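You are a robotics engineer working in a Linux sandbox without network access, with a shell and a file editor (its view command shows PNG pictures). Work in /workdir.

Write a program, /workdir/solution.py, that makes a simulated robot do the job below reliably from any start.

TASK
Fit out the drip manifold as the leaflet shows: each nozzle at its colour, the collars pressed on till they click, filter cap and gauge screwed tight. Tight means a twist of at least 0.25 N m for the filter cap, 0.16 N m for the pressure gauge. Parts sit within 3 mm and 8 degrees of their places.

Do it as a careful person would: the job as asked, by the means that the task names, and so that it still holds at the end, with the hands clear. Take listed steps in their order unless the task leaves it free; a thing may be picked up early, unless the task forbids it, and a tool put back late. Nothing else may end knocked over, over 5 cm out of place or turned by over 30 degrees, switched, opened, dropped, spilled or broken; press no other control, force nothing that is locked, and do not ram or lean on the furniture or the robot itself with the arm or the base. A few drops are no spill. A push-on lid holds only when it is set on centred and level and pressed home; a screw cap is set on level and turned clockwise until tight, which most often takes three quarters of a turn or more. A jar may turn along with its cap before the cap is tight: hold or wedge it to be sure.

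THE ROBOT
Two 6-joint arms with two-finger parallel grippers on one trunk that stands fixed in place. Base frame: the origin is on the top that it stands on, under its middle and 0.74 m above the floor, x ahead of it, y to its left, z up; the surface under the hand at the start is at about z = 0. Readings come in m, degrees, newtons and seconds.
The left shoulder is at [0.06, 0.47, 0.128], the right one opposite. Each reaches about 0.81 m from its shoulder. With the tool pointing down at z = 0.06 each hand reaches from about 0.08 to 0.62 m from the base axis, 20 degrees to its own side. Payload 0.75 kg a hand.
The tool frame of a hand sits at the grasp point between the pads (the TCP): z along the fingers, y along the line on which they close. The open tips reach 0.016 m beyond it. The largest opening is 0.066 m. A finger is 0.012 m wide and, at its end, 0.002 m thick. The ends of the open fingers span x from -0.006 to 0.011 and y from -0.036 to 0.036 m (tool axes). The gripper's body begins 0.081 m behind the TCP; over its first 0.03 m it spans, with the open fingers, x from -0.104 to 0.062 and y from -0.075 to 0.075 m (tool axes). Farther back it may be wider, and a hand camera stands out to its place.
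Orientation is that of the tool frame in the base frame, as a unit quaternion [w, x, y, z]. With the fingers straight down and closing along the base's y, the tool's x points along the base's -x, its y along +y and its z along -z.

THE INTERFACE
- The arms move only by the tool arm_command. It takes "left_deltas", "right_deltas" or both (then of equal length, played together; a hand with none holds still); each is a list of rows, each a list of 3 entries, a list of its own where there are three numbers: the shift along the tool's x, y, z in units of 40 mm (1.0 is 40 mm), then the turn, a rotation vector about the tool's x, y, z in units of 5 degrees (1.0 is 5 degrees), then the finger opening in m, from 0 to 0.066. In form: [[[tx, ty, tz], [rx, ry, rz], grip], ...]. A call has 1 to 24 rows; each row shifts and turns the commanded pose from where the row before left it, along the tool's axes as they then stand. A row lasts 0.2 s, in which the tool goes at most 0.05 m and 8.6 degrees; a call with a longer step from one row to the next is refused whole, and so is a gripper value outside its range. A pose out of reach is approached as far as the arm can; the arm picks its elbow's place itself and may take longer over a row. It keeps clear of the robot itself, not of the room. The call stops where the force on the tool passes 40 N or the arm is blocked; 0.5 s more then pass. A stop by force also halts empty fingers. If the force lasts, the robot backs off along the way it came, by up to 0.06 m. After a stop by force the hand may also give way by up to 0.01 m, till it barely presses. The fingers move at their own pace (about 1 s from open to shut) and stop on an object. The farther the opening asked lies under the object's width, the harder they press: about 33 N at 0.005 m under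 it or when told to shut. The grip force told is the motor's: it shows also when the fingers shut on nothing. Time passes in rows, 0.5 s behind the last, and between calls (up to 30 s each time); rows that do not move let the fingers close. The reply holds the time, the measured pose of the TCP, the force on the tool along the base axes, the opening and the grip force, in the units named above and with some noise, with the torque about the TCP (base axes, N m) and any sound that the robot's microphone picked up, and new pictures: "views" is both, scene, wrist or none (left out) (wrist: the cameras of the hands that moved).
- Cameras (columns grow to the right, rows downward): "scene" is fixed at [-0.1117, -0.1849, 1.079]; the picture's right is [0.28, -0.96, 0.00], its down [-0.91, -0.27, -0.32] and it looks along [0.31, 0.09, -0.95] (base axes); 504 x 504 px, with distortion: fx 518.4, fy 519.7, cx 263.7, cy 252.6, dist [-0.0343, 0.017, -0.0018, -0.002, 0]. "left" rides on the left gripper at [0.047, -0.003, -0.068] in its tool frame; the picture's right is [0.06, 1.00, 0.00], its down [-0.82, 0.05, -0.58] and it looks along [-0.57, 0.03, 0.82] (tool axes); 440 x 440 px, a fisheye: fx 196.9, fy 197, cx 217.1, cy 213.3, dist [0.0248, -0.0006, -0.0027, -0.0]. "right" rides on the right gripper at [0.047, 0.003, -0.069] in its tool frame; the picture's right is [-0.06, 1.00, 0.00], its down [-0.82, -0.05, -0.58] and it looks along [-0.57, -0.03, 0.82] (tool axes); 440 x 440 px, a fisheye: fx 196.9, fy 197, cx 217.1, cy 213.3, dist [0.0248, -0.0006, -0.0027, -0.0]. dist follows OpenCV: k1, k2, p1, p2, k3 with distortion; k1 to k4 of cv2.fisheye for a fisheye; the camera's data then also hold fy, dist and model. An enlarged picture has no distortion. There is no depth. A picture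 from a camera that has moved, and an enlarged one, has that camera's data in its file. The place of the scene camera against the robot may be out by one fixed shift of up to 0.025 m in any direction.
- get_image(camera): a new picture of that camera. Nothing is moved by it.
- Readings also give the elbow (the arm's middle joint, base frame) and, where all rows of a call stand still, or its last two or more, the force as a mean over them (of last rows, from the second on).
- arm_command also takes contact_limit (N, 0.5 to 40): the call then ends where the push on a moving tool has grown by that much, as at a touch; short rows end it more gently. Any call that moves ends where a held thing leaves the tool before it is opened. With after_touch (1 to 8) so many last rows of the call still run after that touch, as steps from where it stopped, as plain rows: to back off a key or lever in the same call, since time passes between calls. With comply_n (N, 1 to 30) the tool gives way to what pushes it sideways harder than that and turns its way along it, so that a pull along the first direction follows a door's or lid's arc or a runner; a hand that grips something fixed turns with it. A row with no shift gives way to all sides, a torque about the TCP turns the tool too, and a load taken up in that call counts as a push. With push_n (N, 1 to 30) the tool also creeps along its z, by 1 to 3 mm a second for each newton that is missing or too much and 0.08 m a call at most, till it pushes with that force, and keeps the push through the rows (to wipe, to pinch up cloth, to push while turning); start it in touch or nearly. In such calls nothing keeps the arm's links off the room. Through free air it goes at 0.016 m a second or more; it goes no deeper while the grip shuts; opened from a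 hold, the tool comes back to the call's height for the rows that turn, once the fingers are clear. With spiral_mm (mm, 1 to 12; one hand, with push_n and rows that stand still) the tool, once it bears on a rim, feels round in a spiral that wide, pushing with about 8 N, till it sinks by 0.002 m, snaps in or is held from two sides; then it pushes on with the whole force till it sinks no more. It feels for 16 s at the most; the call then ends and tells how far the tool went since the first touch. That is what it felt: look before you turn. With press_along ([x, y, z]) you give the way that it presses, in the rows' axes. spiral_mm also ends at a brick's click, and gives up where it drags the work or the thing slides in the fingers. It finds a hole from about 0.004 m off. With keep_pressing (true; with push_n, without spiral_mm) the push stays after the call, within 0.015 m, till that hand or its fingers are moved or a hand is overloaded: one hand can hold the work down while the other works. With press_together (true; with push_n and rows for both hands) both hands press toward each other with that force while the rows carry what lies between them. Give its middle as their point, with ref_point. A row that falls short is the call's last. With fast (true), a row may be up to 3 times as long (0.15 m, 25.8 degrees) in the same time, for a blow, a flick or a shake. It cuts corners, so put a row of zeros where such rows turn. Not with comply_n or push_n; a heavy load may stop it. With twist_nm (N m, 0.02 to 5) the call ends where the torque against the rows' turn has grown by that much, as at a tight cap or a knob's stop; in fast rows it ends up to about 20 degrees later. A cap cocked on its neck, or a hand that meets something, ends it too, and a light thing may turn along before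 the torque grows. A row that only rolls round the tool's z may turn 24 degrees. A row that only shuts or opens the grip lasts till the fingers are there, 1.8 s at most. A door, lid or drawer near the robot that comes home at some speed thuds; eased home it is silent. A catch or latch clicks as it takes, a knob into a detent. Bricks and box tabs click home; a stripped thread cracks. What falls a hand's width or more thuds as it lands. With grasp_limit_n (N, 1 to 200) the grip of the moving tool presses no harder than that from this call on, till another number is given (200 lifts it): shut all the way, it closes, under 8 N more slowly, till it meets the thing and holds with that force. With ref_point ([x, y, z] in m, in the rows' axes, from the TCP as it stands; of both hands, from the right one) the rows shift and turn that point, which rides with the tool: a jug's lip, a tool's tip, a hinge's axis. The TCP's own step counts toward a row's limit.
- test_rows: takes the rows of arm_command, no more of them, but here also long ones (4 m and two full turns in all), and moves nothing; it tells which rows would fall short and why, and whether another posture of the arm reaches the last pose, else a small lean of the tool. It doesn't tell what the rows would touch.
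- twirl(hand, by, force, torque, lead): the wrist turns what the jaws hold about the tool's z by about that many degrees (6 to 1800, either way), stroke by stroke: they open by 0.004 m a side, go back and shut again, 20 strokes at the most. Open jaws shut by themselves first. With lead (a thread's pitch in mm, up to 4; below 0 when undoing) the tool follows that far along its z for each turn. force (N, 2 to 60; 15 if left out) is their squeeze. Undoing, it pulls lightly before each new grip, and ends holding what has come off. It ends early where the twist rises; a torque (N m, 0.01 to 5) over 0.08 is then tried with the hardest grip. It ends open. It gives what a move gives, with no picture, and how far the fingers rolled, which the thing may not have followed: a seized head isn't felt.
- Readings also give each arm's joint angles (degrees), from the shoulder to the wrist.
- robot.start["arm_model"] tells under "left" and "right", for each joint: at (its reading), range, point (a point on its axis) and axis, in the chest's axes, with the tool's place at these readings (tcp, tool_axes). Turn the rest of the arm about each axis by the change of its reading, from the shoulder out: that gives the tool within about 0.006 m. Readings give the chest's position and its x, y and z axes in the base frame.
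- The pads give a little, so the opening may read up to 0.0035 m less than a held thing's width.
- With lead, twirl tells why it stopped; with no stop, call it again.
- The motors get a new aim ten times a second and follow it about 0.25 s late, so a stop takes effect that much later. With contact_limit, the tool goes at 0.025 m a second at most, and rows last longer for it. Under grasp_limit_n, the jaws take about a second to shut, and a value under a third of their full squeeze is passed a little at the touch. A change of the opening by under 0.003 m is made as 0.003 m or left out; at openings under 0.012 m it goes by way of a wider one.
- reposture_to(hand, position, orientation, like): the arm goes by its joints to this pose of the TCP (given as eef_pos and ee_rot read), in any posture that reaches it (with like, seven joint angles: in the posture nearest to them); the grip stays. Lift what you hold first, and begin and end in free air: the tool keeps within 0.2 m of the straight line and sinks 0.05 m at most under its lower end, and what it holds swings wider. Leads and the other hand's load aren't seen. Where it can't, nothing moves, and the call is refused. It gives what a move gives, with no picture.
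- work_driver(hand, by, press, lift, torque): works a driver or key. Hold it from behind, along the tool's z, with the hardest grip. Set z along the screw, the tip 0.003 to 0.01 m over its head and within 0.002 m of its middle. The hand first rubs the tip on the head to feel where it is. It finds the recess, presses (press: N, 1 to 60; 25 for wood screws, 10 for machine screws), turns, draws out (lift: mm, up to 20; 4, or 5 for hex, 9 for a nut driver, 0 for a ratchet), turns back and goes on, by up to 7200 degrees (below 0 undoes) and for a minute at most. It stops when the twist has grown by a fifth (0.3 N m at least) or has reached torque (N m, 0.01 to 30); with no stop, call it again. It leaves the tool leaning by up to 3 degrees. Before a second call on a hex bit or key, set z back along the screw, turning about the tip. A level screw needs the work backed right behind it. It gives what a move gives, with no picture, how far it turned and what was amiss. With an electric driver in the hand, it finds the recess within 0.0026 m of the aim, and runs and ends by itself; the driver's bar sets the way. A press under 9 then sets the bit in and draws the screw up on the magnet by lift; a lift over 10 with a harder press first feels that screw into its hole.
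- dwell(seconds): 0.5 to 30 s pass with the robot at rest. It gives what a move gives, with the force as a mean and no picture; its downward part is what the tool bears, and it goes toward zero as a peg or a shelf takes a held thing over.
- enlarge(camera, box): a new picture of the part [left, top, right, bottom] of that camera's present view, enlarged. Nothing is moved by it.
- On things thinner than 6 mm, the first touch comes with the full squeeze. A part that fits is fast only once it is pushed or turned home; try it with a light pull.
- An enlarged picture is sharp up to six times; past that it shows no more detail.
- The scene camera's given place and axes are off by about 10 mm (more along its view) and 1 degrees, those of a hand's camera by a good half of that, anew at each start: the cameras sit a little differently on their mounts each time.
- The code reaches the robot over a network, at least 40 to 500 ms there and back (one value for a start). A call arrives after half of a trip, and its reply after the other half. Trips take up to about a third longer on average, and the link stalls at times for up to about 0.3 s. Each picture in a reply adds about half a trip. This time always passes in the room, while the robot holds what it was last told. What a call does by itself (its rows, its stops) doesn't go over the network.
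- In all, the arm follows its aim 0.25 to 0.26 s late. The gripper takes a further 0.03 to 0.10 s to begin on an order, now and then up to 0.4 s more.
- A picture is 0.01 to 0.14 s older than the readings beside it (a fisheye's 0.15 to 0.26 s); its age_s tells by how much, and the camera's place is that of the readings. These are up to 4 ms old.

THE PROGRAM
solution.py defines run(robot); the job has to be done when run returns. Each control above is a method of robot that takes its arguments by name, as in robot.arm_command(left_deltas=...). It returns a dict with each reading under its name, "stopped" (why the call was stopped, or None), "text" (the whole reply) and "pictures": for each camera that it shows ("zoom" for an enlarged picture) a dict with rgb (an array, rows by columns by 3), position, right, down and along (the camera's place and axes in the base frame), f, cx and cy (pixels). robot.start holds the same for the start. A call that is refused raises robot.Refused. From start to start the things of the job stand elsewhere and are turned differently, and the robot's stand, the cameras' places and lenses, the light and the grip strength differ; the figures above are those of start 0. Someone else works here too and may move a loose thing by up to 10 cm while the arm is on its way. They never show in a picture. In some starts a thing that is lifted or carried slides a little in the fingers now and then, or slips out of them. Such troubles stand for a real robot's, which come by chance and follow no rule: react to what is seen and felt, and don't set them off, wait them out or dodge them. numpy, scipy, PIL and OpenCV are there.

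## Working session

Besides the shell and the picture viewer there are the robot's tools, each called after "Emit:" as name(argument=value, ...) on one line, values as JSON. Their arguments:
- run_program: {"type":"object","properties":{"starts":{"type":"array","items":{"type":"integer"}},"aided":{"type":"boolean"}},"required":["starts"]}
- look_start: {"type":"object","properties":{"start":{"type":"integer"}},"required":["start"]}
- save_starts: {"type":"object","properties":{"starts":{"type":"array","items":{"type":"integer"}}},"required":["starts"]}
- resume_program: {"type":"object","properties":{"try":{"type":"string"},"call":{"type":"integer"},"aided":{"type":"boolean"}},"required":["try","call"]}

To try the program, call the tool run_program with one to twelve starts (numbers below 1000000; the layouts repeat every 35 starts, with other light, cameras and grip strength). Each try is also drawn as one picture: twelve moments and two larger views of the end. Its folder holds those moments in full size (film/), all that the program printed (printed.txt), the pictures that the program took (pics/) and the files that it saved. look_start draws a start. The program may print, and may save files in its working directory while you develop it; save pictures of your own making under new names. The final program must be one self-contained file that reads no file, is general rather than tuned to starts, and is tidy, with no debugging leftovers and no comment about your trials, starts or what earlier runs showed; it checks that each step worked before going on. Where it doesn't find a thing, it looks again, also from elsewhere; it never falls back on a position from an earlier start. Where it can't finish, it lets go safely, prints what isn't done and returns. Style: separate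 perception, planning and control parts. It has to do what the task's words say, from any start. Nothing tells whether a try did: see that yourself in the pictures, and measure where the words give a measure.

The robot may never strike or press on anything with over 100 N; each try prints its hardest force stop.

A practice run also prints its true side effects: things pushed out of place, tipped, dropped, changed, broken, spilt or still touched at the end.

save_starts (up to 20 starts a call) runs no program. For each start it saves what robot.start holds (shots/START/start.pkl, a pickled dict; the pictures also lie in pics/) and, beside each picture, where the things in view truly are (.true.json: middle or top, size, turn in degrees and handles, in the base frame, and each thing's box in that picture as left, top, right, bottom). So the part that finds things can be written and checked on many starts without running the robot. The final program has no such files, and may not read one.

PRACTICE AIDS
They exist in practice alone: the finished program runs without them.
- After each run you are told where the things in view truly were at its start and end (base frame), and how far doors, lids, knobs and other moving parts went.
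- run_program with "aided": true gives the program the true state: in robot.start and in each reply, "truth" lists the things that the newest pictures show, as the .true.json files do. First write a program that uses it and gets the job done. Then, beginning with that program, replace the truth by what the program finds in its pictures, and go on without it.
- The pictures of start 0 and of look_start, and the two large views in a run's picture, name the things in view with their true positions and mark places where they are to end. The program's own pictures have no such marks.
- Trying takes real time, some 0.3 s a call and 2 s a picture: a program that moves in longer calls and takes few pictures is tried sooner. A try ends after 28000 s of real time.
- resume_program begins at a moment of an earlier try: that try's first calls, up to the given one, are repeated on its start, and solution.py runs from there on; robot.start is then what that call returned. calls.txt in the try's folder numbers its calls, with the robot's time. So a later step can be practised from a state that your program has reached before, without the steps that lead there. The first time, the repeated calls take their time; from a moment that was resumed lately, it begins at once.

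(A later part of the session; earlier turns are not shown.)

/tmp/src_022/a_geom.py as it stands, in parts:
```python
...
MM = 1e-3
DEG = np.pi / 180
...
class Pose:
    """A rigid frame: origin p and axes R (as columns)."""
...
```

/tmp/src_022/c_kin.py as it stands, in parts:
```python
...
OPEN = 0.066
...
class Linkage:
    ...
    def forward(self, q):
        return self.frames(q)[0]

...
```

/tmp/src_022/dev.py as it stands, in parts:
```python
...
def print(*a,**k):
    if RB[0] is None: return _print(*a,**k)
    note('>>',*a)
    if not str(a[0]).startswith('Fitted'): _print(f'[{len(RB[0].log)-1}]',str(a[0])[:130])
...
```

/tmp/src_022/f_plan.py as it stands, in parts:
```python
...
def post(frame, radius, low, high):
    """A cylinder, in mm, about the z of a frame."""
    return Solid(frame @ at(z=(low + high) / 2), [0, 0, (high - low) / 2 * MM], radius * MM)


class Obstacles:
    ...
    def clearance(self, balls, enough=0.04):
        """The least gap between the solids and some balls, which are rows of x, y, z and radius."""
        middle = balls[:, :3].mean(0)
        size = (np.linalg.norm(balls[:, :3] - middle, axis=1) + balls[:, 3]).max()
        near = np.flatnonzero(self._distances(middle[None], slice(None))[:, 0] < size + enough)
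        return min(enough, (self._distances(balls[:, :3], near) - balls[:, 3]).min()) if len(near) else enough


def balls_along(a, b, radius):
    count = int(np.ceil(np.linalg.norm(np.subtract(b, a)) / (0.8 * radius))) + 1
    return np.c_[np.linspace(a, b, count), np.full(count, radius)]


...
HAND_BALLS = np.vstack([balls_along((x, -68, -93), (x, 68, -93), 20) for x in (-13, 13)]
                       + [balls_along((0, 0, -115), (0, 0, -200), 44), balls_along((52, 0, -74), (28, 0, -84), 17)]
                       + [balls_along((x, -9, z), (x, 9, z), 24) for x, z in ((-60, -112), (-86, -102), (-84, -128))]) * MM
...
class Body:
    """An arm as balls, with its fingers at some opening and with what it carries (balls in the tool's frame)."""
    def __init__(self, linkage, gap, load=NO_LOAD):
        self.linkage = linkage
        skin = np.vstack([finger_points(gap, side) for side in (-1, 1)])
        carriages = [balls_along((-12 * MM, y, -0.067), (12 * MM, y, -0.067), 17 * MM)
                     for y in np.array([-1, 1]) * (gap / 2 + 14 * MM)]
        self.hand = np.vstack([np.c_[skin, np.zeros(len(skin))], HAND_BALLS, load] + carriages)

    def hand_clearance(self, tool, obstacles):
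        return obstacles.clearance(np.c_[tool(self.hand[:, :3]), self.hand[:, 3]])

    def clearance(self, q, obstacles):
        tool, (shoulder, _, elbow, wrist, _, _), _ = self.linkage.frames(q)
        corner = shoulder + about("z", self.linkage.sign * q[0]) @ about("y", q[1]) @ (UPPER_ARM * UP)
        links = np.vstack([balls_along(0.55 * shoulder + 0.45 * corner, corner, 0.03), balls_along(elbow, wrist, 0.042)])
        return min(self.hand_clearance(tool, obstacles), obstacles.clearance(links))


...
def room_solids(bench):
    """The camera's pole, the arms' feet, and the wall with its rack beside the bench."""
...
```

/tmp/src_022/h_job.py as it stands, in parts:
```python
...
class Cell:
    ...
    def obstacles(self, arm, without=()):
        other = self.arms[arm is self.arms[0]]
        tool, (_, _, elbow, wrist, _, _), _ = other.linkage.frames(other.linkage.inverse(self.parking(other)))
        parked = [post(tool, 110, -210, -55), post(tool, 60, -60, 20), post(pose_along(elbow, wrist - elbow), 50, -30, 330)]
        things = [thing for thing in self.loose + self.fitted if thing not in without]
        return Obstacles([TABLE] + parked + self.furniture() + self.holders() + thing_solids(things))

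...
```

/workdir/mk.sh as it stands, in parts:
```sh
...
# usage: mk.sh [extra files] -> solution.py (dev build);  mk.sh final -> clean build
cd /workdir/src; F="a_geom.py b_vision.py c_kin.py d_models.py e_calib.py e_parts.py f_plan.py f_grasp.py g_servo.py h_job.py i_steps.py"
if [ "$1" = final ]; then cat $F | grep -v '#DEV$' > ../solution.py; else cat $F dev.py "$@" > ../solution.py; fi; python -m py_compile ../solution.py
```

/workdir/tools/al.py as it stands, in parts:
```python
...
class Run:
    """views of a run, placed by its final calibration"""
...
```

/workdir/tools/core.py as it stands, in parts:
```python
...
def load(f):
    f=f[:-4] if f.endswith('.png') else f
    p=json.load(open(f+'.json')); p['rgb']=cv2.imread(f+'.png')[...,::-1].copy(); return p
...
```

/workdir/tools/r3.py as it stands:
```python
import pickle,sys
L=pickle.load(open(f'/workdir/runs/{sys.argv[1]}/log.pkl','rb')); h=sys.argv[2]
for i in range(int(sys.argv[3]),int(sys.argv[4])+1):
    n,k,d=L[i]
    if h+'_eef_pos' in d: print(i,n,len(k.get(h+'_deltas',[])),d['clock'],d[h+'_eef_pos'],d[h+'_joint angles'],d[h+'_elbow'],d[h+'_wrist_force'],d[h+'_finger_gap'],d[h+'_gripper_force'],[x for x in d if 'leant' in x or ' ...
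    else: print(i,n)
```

```bash
cd /workdir && cat src/a_geom.py src/c_kin.py src/e_calib.py
```

```text
import copy
from collections import Counter

import cv2
import numpy as np
from scipy.optimize import least_squares
from scipy.spatial.transform import Rotation

MM = 1e-3
DEG = np.pi / 180
UP = np.array([0.0, 0.0, 1.0])


# ----------------------------------------------------------------------------
# Geometry
# ----------------------------------------------------------------------------

def unit(v):
    v = np.asarray(v, float)
    return v / (np.linalg.norm(v, axis=-1, keepdims=True) + 1e-12)


def turn(vector):
    """Rotation matrix of a rotation vector."""
    return cv2.Rodrigues(np.asarray(vector, float))[0]


def turn_vector(matrix):
    return Rotation.from_matrix(matrix).as_rotvec()


def turn_between(a, b):
    """The shortest rotation that takes direction a to direction b."""
    axis = np.cross(unit(a), unit(b))
    if np.linalg.norm(axis) < 1e-9:
        axis = np.cross(a, [0.3, 0.5, 0.8])
    return turn(unit(axis) * angle_between(a, b))


def angle_between(a, b):
    return float(np.arccos(np.clip(unit(a) @ unit(b), -1, 1)))


class Pose:
    """A rigid frame: origin p and axes R (as columns)."""

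    def __init__(self, p=(0, 0, 0), R=np.eye(3)):
        self.p = np.array(p, float)
        self.R = np.array(R, float)

    def __matmul__(self, other):
        return Pose(self.p + self.R @ other.p, self.R @ other.R)

    def __call__(self, points):
        return np.asarray(points, float) @ self.R.T + self.p

    @property
    def inv(self):
        return Pose(-self.R.T @ self.p, self.R.T)

    @property
    def axis(self):
        return self.R[:, 2]

    def shifted(self, by):
        return Pose(self.p + by, self.R)

    def nudged(self, step):
        """Shifted by step[:3] and turned about its origin by step[3:], both in the outer axes."""
        return Pose(self.p + step[:3], turn(step[3:]) @ self.R)

    def step_to(self, other):
        return np.r_[other.p - self.p, turn_vector(other.R @ self.R.T)]


def pose_along(p, axis):
    return Pose(p, turn_between(UP, axis))


def aligned(pose, y):
    """The same origin and z, with y as near as can be to a direction: the spin of a round part means nothing."""
    x = unit(np.cross(y, pose.axis))
    return Pose(pose.p, np.c_[x, np.cross(pose.axis, x), pose.axis])


def level_distance(a, b):
    return float(np.hypot(*np.subtract(a, b)[:2]))


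# ----------------------------------------------------------------------------
# The robot's build
# ----------------------------------------------------------------------------

OPEN = 0.066
TIP = 0.0164                    # the fingertips, beyond the TCP
PAD = np.array([0.0032, 0.0, TIP])      # midway between the fingertips
UPPER_ARM = np.array([0.0596, 0.0, 0.3])
FOREARM, HAND = 0.3, 0.2
FLANGE = np.array([[0.0, 0, 1], [0, 1, 0], [-1, 0, 0]])
JOINT_LOW = np.array([-170, -100, 6, -150, 14, -170]) * DEG
JOINT_HIGH = np.array([170, 66, 170, 150, 120, 170]) * DEG


def about(axis, angle):
    c, s = np.cos(angle), np.sin(angle)
    return np.array({"x": [[1, 0, 0], [0, c, -s], [0, s, c]],
                     "y": [[c, 0, s], [0, 1, 0], [-s, 0, c]],
                     "z": [[c, -s, 0], [s, c, 0], [0, 0, 1]]}[axis], float)


def tool_axes(yaw, lean=0.0, roll=0.0):
    """Fingers down and closing along y, then turned by yaw; with a lean they point away from the camera's side."""
    return about("z", yaw) @ np.diag([-1.0, 1, -1]) @ about("y", -lean) @ about("x", roll)


class Linkage:
    """The kinematics of one arm, in its six moving joints."""

    def __init__(self, side, start):
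        self.sign = 1 if side == "right" else -1
        self.shoulder = np.array(start["chest position"]).round(3) + start["arm_model"][side]["point"][1]

    def frames(self, q):
        """The tool's pose, and a point on each joint's axis with that axis."""
        waist = about("z", self.sign * q[0])
        upper = waist @ about("y", q[1])
        elbow = self.shoulder + upper @ UPPER_ARM
        fore = upper @ about("y", q[2] - np.pi / 2)
        wrist = elbow + FOREARM * fore[:, 0]
        rolled = fore @ about("x", self.sign * q[3])
        hand = rolled @ about("y", q[4]) @ about("x", self.sign * q[5])
        points = np.array([self.shoulder, self.shoulder, elbow, wrist, wrist, wrist])
        axes = np.array([self.sign * UP, waist[:, 1], waist[:, 1], self.sign * fore[:, 0], rolled[:, 1],
                         self.sign * hand[:, 0]])
        return Pose(wrist + HAND * hand[:, 0], hand @ FLANGE), points, axes

    def forward(self, q):
        return self.frames(q)[0]

    def jacobian(self, q):
        tool, points, axes = self.frames(q)
        return np.vstack([np.cross(axes, tool.p - points).T, axes.T])

    def inverse(self, tool):
        """The elbow-up joint angles of a tool pose, or None where it is out of reach."""
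        x, y, z = tool.p - HAND * tool.axis - self.shoulder
        reach, upper = np.linalg.norm([x, y, z]), np.linalg.norm(UPPER_ARM)
        inner = (upper ** 2 + FOREARM ** 2 - reach ** 2) / (2 * upper * FOREARM)
        if abs(inner) > 0.995:
            return None
        kink = np.arctan2(UPPER_ARM[0], UPPER_ARM[2])
        lift = np.arctan2(np.hypot(x, y), z) - np.arccos((upper ** 2 + reach ** 2 - FOREARM ** 2) / (2 * upper * reach))
        waist, shoulder, elbow = np.arctan2(y, x), lift - kink, np.pi - np.arccos(inner) + kink
        rest = (about("z", waist) @ about("y", shoulder + elbow - np.pi / 2)).T @ tool.R @ FLANGE.T
        return np.array([self.sign * waist, shoulder, elbow, self.sign * np.arctan2(rest[1, 0], -rest[2, 0]),
                         np.arccos(np.clip(rest[0, 0], -1, 1)), self.sign * np.arctan2(rest[0, 1], rest[0, 2])])

    def weight(self, q):
        """The torque, in N m, that the arm's own weight puts on each joint."""
        tool, points, axes = self.frames(q)
        masses = [(1, 0.8, 0.35 * points[1] + 0.65 * points[2]), (2, 0.35, 0.6 * points[2] + 0.4 * points[3]),
                  (3, 0.45, 0.15 * points[2] + 0.85 * points[3]), (5, 0.9, tool([-0.005, 0, -0.115]))]
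        torque = np.zeros(6)
        for last, mass, centre in masses:
            arm = centre - points[:last + 1]
            torque[:last + 1] += 9.81 * mass * (arm[:, 0] * axes[:last + 1, 1] - arm[:, 1] * axes[:last + 1, 0])
        return torque



# ----------------------------------------------------------------------------
# Perception: colours, the manifold, and where the hands truly are
# ----------------------------------------------------------------------------

# Middle and half width of the hue, in degrees, and the least saturation.
COLOURS = {"red": (-3, 10, 0.42), "yellow": (51, 11, 0.42), "green": (140, 25, 0.33), "blue": (212, 18, 0.45),
           "orange": (26, 18, 0.46), "coral": (5, 12, 0.35)}


def has_colour(hsv, name):
    hue, width, saturation = COLOURS[name]
    return (np.abs((hsv[..., 0] - hue + 180) % 360 - 180) < width) & (hsv[..., 1] > saturation) & (hsv[..., 2] > 0.06)


def hide_fingers(view, mount):
    mask = np.zeros(view.hidden.shape, np.uint8)
    for side in (-1, 1):
        ahead = mount.inv(finger_points(view.gap, side))
        outline = np.clip(view.pixels(ahead[ahead[:, 2] > 0.005]), -3000, 3000).round().astype(np.int32)
        cv2.fillConvexPoly(mask, cv2.convexHull(outline), 1)
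    if view.model == "fisheye":
        mask[int(0.85 * len(mask)):] = 1
    view.hidden = cv2.dilate(mask, disc(2 + view.focal[0] / 200)) > 0
    view.forget()


def disc(radius):
    return cv2.getStructuringElement(cv2.MORPH_ELLIPSE, (2 * int(round(radius)) + 1,) * 2)


def blobs(view, mask, height):
    """The patches of a mask as if they lay at a height: middle pixel, place and area in square mm."""
    _, _, stats, middles = cv2.connectedComponentsWithStats((mask & ~view.hidden).astype(np.uint8))
    sizes, middles = stats[1:, cv2.CC_STAT_AREA], middles[1:]
    places = view.at_height(middles, height)
    cell = np.cross(view.at_height(middles + [1, 0], height) - places, view.at_height(middles + [0, 1], height) - places)
    return [blob for blob, size in zip(zip(middles, places, sizes * np.abs(cell[:, 2]) / MM ** 2), sizes) if size >= 5]


def label_pose(view):
    """The manifold's pose from the row of six coloured fields on its label, or None."""
    fields = [blob for name in NOZZLE_COLOURS for blob in blobs(view, has_colour(view.hsv, name), PLATE * MM)
              if 250 < blob[2] < 1300]
    places, rows = np.array([field[1] for field in fields]), []
    for first in places:
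        for last in places:
            if first[1] > last[1] and 0.8 < np.linalg.norm(first - last) / (np.ptp(OUTLET_Y) * MM) < 1.25:
                gaps = np.linalg.norm(np.linspace(first, last, 6)[:, None] - places, axis=-1)
                rows.append((gaps.min(1).max(), list(gaps.argmin(1))))
    if not rows or min(rows)[0] > 9 * MM:
        return None
    row = min(rows)[1]
    along = places[row[0]] - places[row[-1]]
    level = about("z", np.arctan2(-along[0], along[1]))
    guess = Pose(places[row].mean(0) - level @ LABEL_FIELDS.mean(0), level)
    pixels = np.array([fields[i][0] for i in row])
    step = least_squares(lambda s: np.r_[(view.project(guess.nudged(s)(LABEL_FIELDS)) - pixels).ravel(),
                                         s[:3] / 0.03, s[3:] / (3 * DEG)], np.zeros(6)).x
    return guess.nudged(step)


def label_colours(views, bench):
    """The colour that the label shows for each outlet."""
    patch = np.array([(x, y, 0) for x in np.linspace(-7, 7, 5) for y in np.linspace(-14, 14, 9)]) * MM
    votes = 0
    for view in views:
        pixels = view.project(bench(LABEL_FIELDS[:, None] + patch))
        hsv = cv2.remap(view.hsv, pixels.astype(np.float32), None, cv2.INTER_NEAREST)
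        votes = votes + np.array([(has_colour(hsv, name) & view.shows(pixels)).sum(1) for name in NOZZLE_COLOURS])
    return [NOZZLE_COLOURS[i] for i in votes.argmax(0)]


def shifted_to_edges(view, shape, pose, reach, blockers=(), blur=1.5, sigma=None):
    """A pose swung about the camera so that the shape's outline lies best on the edges, with the score."""
    back = view.pose.inv
    outline = Outline(view, shape, back @ pose, [(other, back @ place) for other, place in blockers])
    if len(outline.points) < 12:
        return pose, 0.0
    shift, score = best_shift(view, outline, reach, blur, sigma)
    middle = np.median(outline.pixels, axis=0)
    return view.pose @ Pose(R=turn_between(view.rays(middle), view.rays(middle + shift))) @ back @ pose, score


def find_manifold(wide, close, expected):
    """Fits the manifold to a fisheye picture and an enlarged one from the same place."""
    guesses = [label_pose(wide)]
    if expected is not None:
        guesses.append(shifted_to_edges(wide, MANIFOLD, expected, 25)[0])
    loose = spread(0.02, 5 * DEG)
    fits = [fit_shape([wide], MANIFOLD, guess, loose, (6, 4, 3, 2)) for guess in guesses if guess is not None]
    if not fits:
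        return None
    fit = fit_shape([wide, close], MANIFOLD, max(fits, key=lambda f: f.support).pose, loose, (4, 3, 2, 1.5))
    return fit if fit.support > 0.55 and fit.count > 300 else None


def find_mount(views, told):
    """The camera's frame in the tool's, from the fingers in pictures with one and the same opening."""
    shape, sights = fingers_shape(views[0].gap), [view.placed(Pose()).unmasked() for view in views]
    loose = spread(8 * MM, 0.7 * DEG)
    starts = [shifted_to_edges(sight, shape, told.inv.shifted([0, 0, depth]), 0.15 * sight.focal[0])
              for sight in sights[:4] for depth in (-0.007, 0, 0.007)]
    fits = [fit_shape(sights, shape, start, loose, (5, 3, 2, 1.5), prior=told.inv)
            for start, _ in sorted(starts, key=lambda item: -item[1])[:4]]
    return max(fits, key=lambda fit: fit.support)


def calibrate(arms, sightings, fingers, bench):
    """Finds the manifold's place and each arm's joint offsets, camera mount and foot; returns the place and the misfits.

    A sighting is (arm, read joints, the manifold's pose in the camera's frame); fingers holds each arm's Fit.
    """
    usual = np.r_[np.array([1, 1, 1, 4, 4, 4]) * DEG, [8 * MM] * 3, [0.7 * DEG] * 3, [6 * MM] * 3]

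    def unpack(x):
        return (Pose([x[0], x[1], 0], about("z", x[2])),
                {arm: (part[:6], arm.told_mount.nudged(part[6:12]), part[12:])
                 for arm, part in zip(arms, x[3:].reshape(len(arms), -1))})

    def misses(x):
        place, builds = unpack(x)
        found = []
        for arm, joints, seen in sightings:
            offsets, mount, foot = builds[arm]
            step = arm.nominal.forward(joints + offsets).shifted(foot).step_to(place @ seen.inv @ mount.inv)
            found.append(step / np.repeat([0.5 * MM, 0.17 * DEG], 3))
        for arm, fit in fingers.items():
            root = np.linalg.cholesky(np.linalg.inv(fit.covariance + np.linalg.inv(spread(0.2 * MM, 0.15 * DEG))))
            found.append(root.T @ fit.pose.step_to(builds[arm][1].inv))
        return np.concatenate(found + [x[3:] / np.tile(usual, len(arms))])

    start = np.r_[bench.p[:2], np.arctan2(bench.R[1, 0], bench.R[0, 0]), np.zeros(len(usual) * len(arms))]
    rough = least_squares(misses, start, loss="soft_l1", x_scale=0.01, max_nfev=25).x
    solution = least_squares(misses, rough, loss="cauchy", f_scale=2.5, x_scale=0.01, max_nfev=15)
    place, builds = unpack(solution.x)
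    for arm in arms:
        arm.offsets, arm.mount, foot = builds[arm]
        arm.linkage.shoulder = arm.nominal.shoulder + foot
    return place, np.sqrt(np.mean(solution.fun[:6 * len(sightings)].reshape(-1, 6) ** 2, axis=1))
```

```bash
cd /workdir/tools && python r3.py 022_start3 left 145 155; python - <<'E'
import pickle
L=pickle.load(open('/workdir/runs/022_start3/log.pkl','rb'))
for i in range(146,153):
    n,k,d=L[i]
    if 'left_deltas' in k: print(i,[[round(x*40,1) for x in r[0]] for r in k['left_deltas']][-8:])
E
grep -h "pick miss" /workdir/runs/022_start*/trace.txt
```

```text
145 enlarge
146 arm_command 16 284.6 [0.1389, 0.3228, 0.0861] [64.4, -29.5, 0.0, 145.8, -2.4, 65.4, 124.1] [0.0189, 0.5571, 0.4179] [0.3, -1.0, -0.5] 0.0659 0.1 [] 
147 enlarge
148 arm_command 7 286.9 [0.1378, 0.3286, 0.0715] [63.4, -29.0, 0.0, 148.6, -2.0, 62.1, 123.8] [0.0179, 0.553, 0.419] [0.2, -0.8, 0.5] 0.0659 0.1 [] 
149 arm_command 11 288.8 [0.1375, 0.3283, 0.0496] [63.5, -25.7, 0.0, 151.4, -2.1, 56.0, 123.8] [0.0261, 0.538, 0.424] [0.3, -0.5, 1.4] 0.0659 0.1 [] 
150 arm_command 9 291.2 [0.1373, 0.3284, 0.0491] [63.5, -25.7, 0.0, 151.5, -2.1, 55.8, 124.9] [0.0261, 0.538, 0.424] [0.0, -0.2, 0.3] 0.0659 0.1 [] 
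151 arm_command 2 292.9 [0.1374, 0.3284, 0.0491] [63.5, -25.7, 0.0, 151.5, -2.1, 55.8, 124.9] [0.0261, 0.538, 0.424] [0.4, 1.2, 0.4] 0.0525 17.9 [] 
152 arm_command 2 293.9 [0.1374, 0.3284, 0.0491] [63.5, -25.7, 0.0, 151.5, -2.1, 55.8, 124.9] [0.0261, 0.538, 0.424] [-0.6, 0.7, -0.4] 0.0525 18.2 [] 
153 arm_command 11 296.8 [0.1372, 0.3294, 0.0872] [63.6, -31.4, 0.0, 146.8, -2.1, 66.2, 126.1] [0.013, 0.5649, 0.415] [1.5, -0.4, -0.6] 0.0525 18.4 [] 
154 arm_command 21 301.8 [0.3163, 0.1741, 0.1848] [50.1, 8.0, 0.0, 88.3, -2.0, 85.9, 130.9] [0.1241, 0.3929, 0.4169] [-1.3, 1.7, -2.3] 0.0525 18.3 [] 
155 enlarge
146 [[-9.8, 26.5, 11.6], [-8.7, 22.5, 11.8], [-3.4, 9.4, 10.5], [0.3, 0.5, 11.5], [0.0, 0.0, 0.0], [0.0, 0.0, 0.0], [0.0, 0.0, 0.0], [0.2, -1.0, -1.5]]
148 [[-1.3, 1.0, 5.2], [-1.7, 1.7, 7.3], [-0.9, 0.9, 3.6], [0.0, 0.0, 0.0], [0.0, 0.0, 0.0], [0.0, 0.0, 0.0], [0.6, -0.9, -1.4]]
149 [[0.4, -0.0, 6.1], [0.4, -0.0, 5.5], [0.2, -0.0, 3.8], [0.1, -0.0, 1.4], [0.0, 0.0, 0.0], [0.0, 0.0, 0.0], [0.0, 0.0, 0.0], [0.6, -1.0, -1.4]]
150 [[0.1, -0.0, 1.9], [0.1, -0.0, 1.9], [0.1, -0.0, 1.9], [0.1, 0.0, 1.9], [0.0, 0.0, 0.0], [0.0, 0.0, 0.0], [0.0, 0.0, 0.0], [0.6, -1.1, -1.3]]
151 [[0.0, 0.0, 0.0], [0.0, 0.0, 0.0]]
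152 [[0.0, 0.0, 0.0], [0.0, 0.0, 0.0]]
[100] pick miss [-0.86  0.03 -0.33] [ 74.  24.  87.  -0.  68. 134.]
[127] pick miss [ 0.69  0.24 -0.1 ] [ 17.  22.  98.   0.  60. 127.]
[148] pick miss [0.62 0.2  0.77] [ 37. -15. 145.  -0.  50. 126.]
[206] pick miss [ 0.85  0.13 -1.15] [ 36.  32.  80.   0.  68. 138.]
[267] pick miss [0.47 0.19 1.11] [ 59.   3. 126.   0.  51.  -1.]
[291] pick miss [0.77 0.34 1.04] [ 37.  11. 115.  -0.  54. -53.]
[312] pick miss [ 0.21 -0.15 -0.54] [ 58.  -1. 133.  -0.  60.  -1.]
[332] pick miss [ 0.93 -0.34  1.21] [ 18.   4. 124.   0.  52. 138.]
[358] pick miss [ 0.32 -0.76 -0.2 ] [ 21. -13. 145.   0.  49. 121.]
[372] pick miss [-0.07 -0.13 -0.04] [ 10.   3. 125.  -0.  52. 120.]
[397] pick miss [-1.07 -0.18  0.06] [ 22. -12. 144.  -0.  49.  52.]
[421] pick miss [-0.21 -0.49 -0.12] [50. 36. 77. -9. 58. 44.]
[445] pick miss [ 0.56 -2.01  0.1 ] [40. 37. 75.  0. 69. 10.]
[472] pick miss [-0.34 -0.11 -0.37] [37. 26. 94. -0. 60.  6.]
[503] pick miss [-0.19 -0.84  0.37] [ 32.  33.  83.   0.  65. -19.]
[527] pick miss [-0.46 -0.11  0.38] [ 17.  31.  85.  -0.  64. -24.]
[559] pick miss [-0.56  0.57 -0.15] [  1.   7. 123.   0.  50. -29.]
[103] pick miss [ 0.37  0.15 -0.59] [ 38. -16. 140.   0.  56. 128.]
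[128] pick miss [-0.25  0.35 -0.76] [ 14.   9. 118.   0.  53. 124.]
[150] pick miss [ 0.25 -0.28 -9.09] [ 63. -26. 151.  -0.  54. 125.]
[209] pick miss [0.31 0.1  0.79] [43. 29. 85.  0. 66. 73.]
[268] pick miss [-0.62 -0.51 -0.16] [ 32.   3. 125.  -0.  51.   3.]
[289] pick miss [-0.47  0.06 -1.66] [ 27.   9. 117.   0.  54.  -3.]
[307] pick miss [-0.4  -0.15 -0.04] [ 41.  -2. 137.   1.  68.   1.]
[326] pick miss [-0.07 -0.54  0.2 ] [ 23.  -8. 141.  -2.  59.  -5.]
[346] pick miss [0.4  0.23 0.69] [  -1.    6.  122.    0.   52. -152.]
[367] pick miss [-0.83 -0.35  0.86] [  8.  44.  73.  11. 104.  13.]
[391] pick miss [0.72 1.36 2.37] [49. 38. 73.  0. 69. -1.]
[423] pick miss [0.18 0.08 0.85] [43. 34. 80.  0. 66.  3.]
[459] pick miss [-1.06 -0.06  0.07] [ 34.  25.  95.   0.  59. -16.]
[485] pick miss [1.16 0.12 1.77] [ 28.  23. 100.   0.  57. -33.]
[514] pick miss [ 0.67 -0.31  0.36] [23. 29. 89. -0. 62.  3.]
[548] pick miss [-0.29  0.74 -0.44] [14. 29. 89. -0. 62.  5.]
```

```bash
cd /workdir/tools && python - <<'E'
import pickle
L=pickle.load(open('/workdir/runs/022_start3/log.pkl','rb'))
for i in (149,150): print(L[i][2]['text'][:900]); print(L[i][2].keys())
print(L[0][2]['arm_model']['left'])
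E
```

```text
clock: 288.8
left_eef_pos: [0.1375, 0.3283, 0.0496]
left_ee_rot: [0.016, -0.493, 0.87, 0.014]
left_wrist_force: [0.3, -0.5, 1.4]
left_wrist_torque: [0.05, 0.03, -0.01]
left_finger_gap: 0.0659
left_gripper_force: 0.1
left_joint angles: [63.5, -25.7, 0.0, 151.4, -2.1, 56.0, 123.8]
left_elbow: [0.0261, 0.538, 0.424]
left hand out of reach, approached as far as the arm can: row 6 (row 6: the arm would meet the robot's body; short by 0.003 m and 0.0 degrees)
right_eef_pos: [0.3926, -0.4619, 0.2598]
right_ee_rot: [0.008, 0.015, 1.0, 0.022]
right_wrist_force: [-1.1, -0.9, -0.9]
right_wrist_torque: [0.01, 0.01, 0.0]
right_finger_gap: 0.0659
right_gripper_force: 0.1
right_joint angles: [-0.2, -5.5, 0.0, 90.3, 2.6, 94.2, 1.8]
right_elbow: [0.0912, -0.47, 0.432]
left joints allow a turn about the tool's z of: [0.0, -50.0]
chest position: [-0.0, -0.0001, 0.128]
chest axes: [[1.0, 0.0, 0.0], [0.0, 1.
dict_keys(['stopped', 'text', 'clock', 'left_eef_pos', 'left_ee_rot', 'left_wrist_force', 'left_wrist_torque', 'left_finger_gap', 'left_gripper_force', 'left_joint angles', 'left_elbow', 'left hand out of reach, approached as far as the arm can', 'right_eef_pos', 'right_ee_rot', 'right_wrist_force', 'right_wrist_torque', 'right_finger_gap', 'right_gripper_force', 'right_joint angles', 'right_elbow', "left joints allow a turn about the tool's z of", 'chest position', 'chest axes', 'truth', 'pictures'])
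clock: 291.2
left_eef_pos: [0.1373, 0.3284, 0.0491]
left_ee_rot: [0.016, -0.501, 0.865, 0.013]
left_wrist_force: [0.0, -0.2, 0.3]
left_wrist_torque: [-0.03, 0.0, -0.02]
left_finger_gap: 0.0659
left_gripper_force: 0.1
left_joint angles: [63.5, -25.7, 0.0, 151.5, -2.1, 55.8, 124.9]
left_elbow: [0.0261, 0.538, 0.424]
right_eef_pos: [0.3926, -0.4619, 0.2598]
right_ee_rot: [0.008, 0.015, 1.0, 0.022]
right_wrist_force: [-0.3, 0.8, 0.0]
right_wrist_torque: [0.02, 0.02, 0.03]
right_finger_gap: 0.0659
right_gripper_force: 0.1
right_joint angles: [-0.2, -5.5, 0.0, 90.3, 2.6, 94.2, 1.8]
right_elbow: [0.0912, -0.47, 0.432]
left joints allow a turn about the tool's z of: [0.0, -50.0]
chest position: [-0.0, -0.0001, 0.128]
chest axes: [[1.0, 0.0, 0.0], [0.0, 1.0, 0.0], [0.0, 0.0, 1.0]]
dict_keys(['stopped', 'text', 'clock', 'left_eef_pos', 'left_ee_rot', 'left_wrist_force', 'left_wrist_torque', 'left_finger_gap', 'left_gripper_force', 'left_joint angles', 'left_elbow', 'right_eef_pos', 'right_ee_rot', 'right_wrist_force', 'right_wrist_torque', 'right_finger_gap', 'right_gripper_force', 'right_joint angles', 'right_elbow', "left joints allow a turn about the tool's z of", 'chest position', 'chest axes', 'truth', 'pictures'])
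{'at': [0.04, -3.13, 0.0, 84.11, -0.14, 99.82, -0.23], 'range': [[-175.0, 175.0], [-104.0, 70.0], [0.0, 0.0], [2.0, 178.0], [-175.0, 175.0], [-105.0, 126.0], [-175.0, 175.0]], 'point': [[0.06, 0.47, -0.048], [0.06, 0.47, 0.0], [0.06, 0.47, 0.0], [0.1031, 0.47, 0.3028], [0.3006, 0.4698, 0.3342], [0.3994, 0.4698, 0.3498], [0.3979, 0.47, 0.2451]], 'axis': [[0.0, 0.0, -1.0], [0.0006, 1.0, 0.0], [0.0, 0.0, 0.0], [0.0006, 1.0, 0.0], [-0.9877, 0.0006, -0.1566], [0.0003, 1.0, 0.0025], [0.0142, -0.0025, 0.9999]], 'slides': [False, False, False, False, False, False, False], 'tcp': [0.3966, 0.4703, 0.1501], 'tool_axes': [[-0.9999, 0.0034, 0.0134], [0.0035, 1.0, 0.0024], [-0.0134, 0.0025, -0.9999]]}
```

```bash
cd /workdir/tools && cat al.py && cat > u1.py <<'E'
exec(open('al.py').read())
R=Run('022_start3'); arm=R.cell.arms[0]; L=arm.nominal
q=np.array([63.5,-25.7,151.5,-2.1,55.8,124.9])*DEG
tool=L.forward(q); b=Body(L,OPEN); P=tool(b.hand[:,:3]); d=np.hypot(*(P-L.shoulder)[:,:2].T)-b.hand[:,3]
for i in np.argsort(d)[:5]: print(b.hand[i]/MM,P[i]/MM,d[i]/MM)
print(b.clearance(q,Obstacles(room_solids(None))))
E
python u1.py
```

```text
import json,pickle,glob,sys,os,time
exec(open('/workdir/tools/core.py').read())
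for _f in 'c_kin d_models e_calib e_parts f_plan f_grasp g_servo h_job i_steps dev'.split():
    if os.path.exists(f'/workdir/src/{_f}.py'): exec(compile(open(f'/workdir/src/{_f}.py').read(),f'/workdir/src/{_f}.py','exec'))
class Run:
    """views of a run, placed by its final calibration"""
    def __init__(s,run):
        s.dir=glob.glob(f'/workdir/runs/{run}')[0]; s.log=L=pickle.load(open(s.dir+'/log.pkl','rb')); s.extra=X=pickle.load(open(s.dir+'/extra.pkl','rb'))
        st=dict(L[0][2]); st['pictures']={c:load(f'{s.dir}/pics/000_{c}') for c in ('left','right') if os.path.exists(f'{s.dir}/pics/000_{c}.png')}
        for c in ('left','right'):
            if c not in st['pictures']: st['pictures'][c]=load(f'/workdir/shots/0/pics/000_{c}')
        s.cell=Cell(type('r',(),{'start':st,'Refused':Exception})); s.bench=s.cell.bench=Pose(*X['bench']); s.arms={a.side:a for a in s.cell.arms}
        for h,(o,m,t,*sh) in X['arms'].items(): a=s.arms[h]; a.linkage.shoulder=(sh or [a.nominal.shoulder])[0]; a.offsets,a.mount,a.told_mount=o,Pose(*m),Pose(*t)
        fs=sorted((f for f in glob.glob(s.dir+'/pics/*.png') if '/000_' not in f),key=lambda f:int(os.path.basename(f).split('_')[0])); fs=fs[len(fs)-sum(len(d['pictures']) for n,k,d in L[1:]):]; s.pics=[]; last=L[0][2]; i=0; s.truth=L[0][2].get('truth')
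        for j,(n,k,d) in enumerate(L[1:],1):
            if 'left_eef_pos' in d: last=d
            for c in d['pictures']:
                if i<len(fs): s.pics.append(dict(file=fs[i],hand=k.get('camera',c),read=last,call=j,truth=d.get('truth'),zoom=c=='zoom')); i+=1
    def view(s,i):
        p=s.pics[i]; v=View(load(p['file']))
        if p['hand']=='scene': return v
        a=s.arms[p['hand']]; a.link.readings=p['read']; v.told,v.joints,v.gap=v.pose,a.rough_joints(),a.gap; v.hand=p['hand']
        return a.place(v)
    def after(s,key,zoom=True): return [i for i,p in enumerate(s.pics) if p['call']>=s.extra[key] and p['zoom']==zoom and p['hand']!='scene']
def show(v,items,scale=1,text='',gain=1.3): return overlay(v,[(S,v.pose.inv@P) for S,P in items],scale,text,gain)
[-13.  68. -93.  20.] [ 83.52 369.76 142.72] 82.95794034432389
[-13.    52.89 -93.    20.  ] [ 96.63 362.25 142.62] 93.80147412640027
[-28.  59. -58.   0.] [ 99.3  379.63 108.3 ] 98.54075552227879
[-25.8   58.52 -51.79   0.  ] [ 98.71 377.73 102.  ] 100.06247015405151
[-12.  47. -67.  17.] [101.63 359.45 116.57] 101.1230698398512
0.024281024785750078
```

```bash
cd /workdir && python - <<'E'
import re
def sub(f,a,b,n=1):
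    s=open('src/'+f).read(); assert s.count(a)>=1,(f,a); assert n!=1 or s.count(a)==1,(f,a,s.count(a)); open('src/'+f,'w').write(s.replace(a,b))
# 1. arm model
sub('f_plan.py','''        self.hand = np.vstack([np.c_[skin, np.zeros(len(skin))], HAND_BALLS, load] + carriages)

    def hand_clearance(self, tool, obstacles):
        return obstacles.clearance(np.c_[tool(self.hand[:, :3]), self.hand[:, 3]])
''','''        self.hand = np.vstack([np.c_[skin, np.zeros(len(skin))], HAND_BALLS, load] + carriages)
        self.own_shoulder = Obstacles([post(Pose(linkage.shoulder), 90, -40, 70)])
''')
sub('f_plan.py','''        links = np.vstack([balls_along(0.55 * shoulder + 0.45 * corner, corner, 0.03), balls_along(elbow, wrist, 0.042)])
        return min(self.hand_clearance(tool, obstacles), obstacles.clearance(links))
''','''        links = np.vstack([balls_along(0.55 * shoulder + 0.45 * corner, corner, 0.055), balls_along(corner, elbow, 0.055),
                           balls_along(elbow, wrist, 0.042)])
        hand = np.c_[tool(self.hand[:, :3]), self.hand[:, 3]]
        return min(obstacles.clearance(hand), obstacles.clearance(links), self.own_shoulder.clearance(hand))
''')
E
grep -n "hand_clearance" src/*.py; cd tools; time python r2.py 0 1 2 3 4 5 6 7 8 9 > /tmp/r2a.txt & cd /workdir/tools; time python r2.py 10 11 12 13 14 15 16 17 18 19 > /tmp/r2b.txt; wait; cat /tmp/r2a.txt /tmp/r2b.txt
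```

```text
0 scrL-0 rinL-0 capL-0 gauL-0 nozR-0 nozR-12 nozR-12 nozR-24 nozR-0 nozR-0 colR12 colR-0 colR-0 colR-0 colR-0 colR-0
1 scrL-0 rinL-0 capL-0 gauL-48T62RELAY gauL-0 nozR-0 nozR-24 nozR-12 nozR-0 nozR60T102c9 nozR-60T102c8 colR12 colR-0 colR-0 colR-12 colR-0 colR-0
2 scrL-0 rinL-0 capL-0 gauL-0 nozR-0 nozR-0 nozR-12 nozR-0 nozR-12 nozR-0 colR-0 colR-0 colR-0 colR-0 colR-0 colR-0
3 scrL-0 rinL-0 capL-0 gauL-0 nozR-0 nozR-0 nozR-24 nozR-12 nozR-0 nozR-60T102c9 colR-0 colR-0 colR-0 colR-0 colR-0 colR-0
4 scrL-0 rinL-0 capL-0 gauL-0 nozR-0 nozR-12 nozR-12 nozR-24 nozR-0 nozR-24 colR-0 colR-0 colR-0 colR-12 colR-0 colR-0
5 scrL-0 rinL-0 capL-0 gauL-0 nozR-0 nozR-0 nozR-24 nozR-0 nozR-12 nozR-0 colR-0 colR-0 colR-0 colR-0 colR-0 colR-0
6 scrL-0 rinL-0 capL-0 gauL-0 nozR-0 nozR-0 nozR-12 nozR-0 nozR-12 nozR-0 colR-0 colR-0 colR-0 colR-0 colR-0 colR-0
7 scrL-0 rinL-0 capL-0 gauL-0 nozR-0 nozR-24 nozR-0 nozR-0 nozR-0 nozR-60T68c6 colR-0 colR-0 colR-0 colR-0 colR-0 colR-0
8 scrL-0 rinL-0 capL-0 gauL-0 nozR-12 nozR-24 nozR-0 nozR-12 nozR-0 nozR-72T102c9 colL-0 colR-0 colR-0 colR-0 colR-0 colR-0
9 scrL-0 rinL-0 capL-0 gauL-0 nozR-0 nozR-0 nozR-12 nozR-0 nozR-24 nozR-0 colL-0 colR-0 colR-0 colR-0 colR-0 colR-0
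10 scrL-0 rinL-0 capL-0 gauL-0 nozR-12 nozR-0 nozR-24 nozR-12 nozR-48T102c10 nozR-60T102c9 colR-0 colR-0 colR-0 colR-0 colR-0 colR-0
11 scrL-0 rinL-0 capL-0 gauL-0 nozR-0 nozR-0 nozR-0 nozR-0 nozR-0 nozR-0 colR-0 colR-0 colR-0 colR-0 colR-0 colR-0
12 scrL-0 rinL-0 capL-0 gauL-0 nozR-0 nozR-12 nozR-0 nozR-0 nozR-0 nozR-0 colR-0 colR-0 colR-12 colR-0 colR-0 colR-0
13 scrL-0 rinL-0 capL-0 gauL-0 nozR-0 nozR-0 nozR-12 nozR-24 nozR-0 nozR-72T64c7 colR-0 colR-0 colR-0 colR-0 colR-0 colR-0
14 scrL-0 rinL-0 capL-0 gauL-0 nozR-24 nozR-0 nozR-12 nozR-0 nozR-60T67c8 FAIL(list index out of range) colR12 colR-0 colR-0 colR-0 colR-0 colR-0
15 scrL-0 rinL-0 capL-0 gauL-0 nozR-12 nozR-12 nozR-24 nozR-12 nozR-24 nozR60T102c9 colL-0 colR-0 colR-0 colR-0 colR-0 colR-0
16 scrL-0 rinL-0 capL-0 gauL-0 nozR-0 nozR-0 nozR-0 nozR-0 nozR-0 nozR-0 colR-0 colR-0 colR-0 colR-0 colR-0 colR-0
17 scrL-0 rinL-0 capL-0 gauL-0 nozR-0 nozR-0 nozR-0 nozR-0 nozR-24 nozR-0 colR-0 colR-0 colR-0 colR-0 colR-0 colR-0
18 scrL-0 rinL-0 capL-0 gauL-0 nozR-0 nozR-12 nozR-0 nozR-0 nozR60T102c9 nozR72T102c9 colR12 colR-0 colR-0 colR-0 colR-0 colR-0
19 scrL-0 rinL-0 capL-0 gauL-0 nozR-12 nozR-0 nozR-12 nozR-0 nozR-36 nozR-48T67c7 colR12 colR-0 colR-0 colR-0 colR-0 colR-0
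real	1m32.344s
user	1m31.540s
sys	0m0.076s

real	1m39.341s
user	3m10.526s
sys	0m0.136s
```

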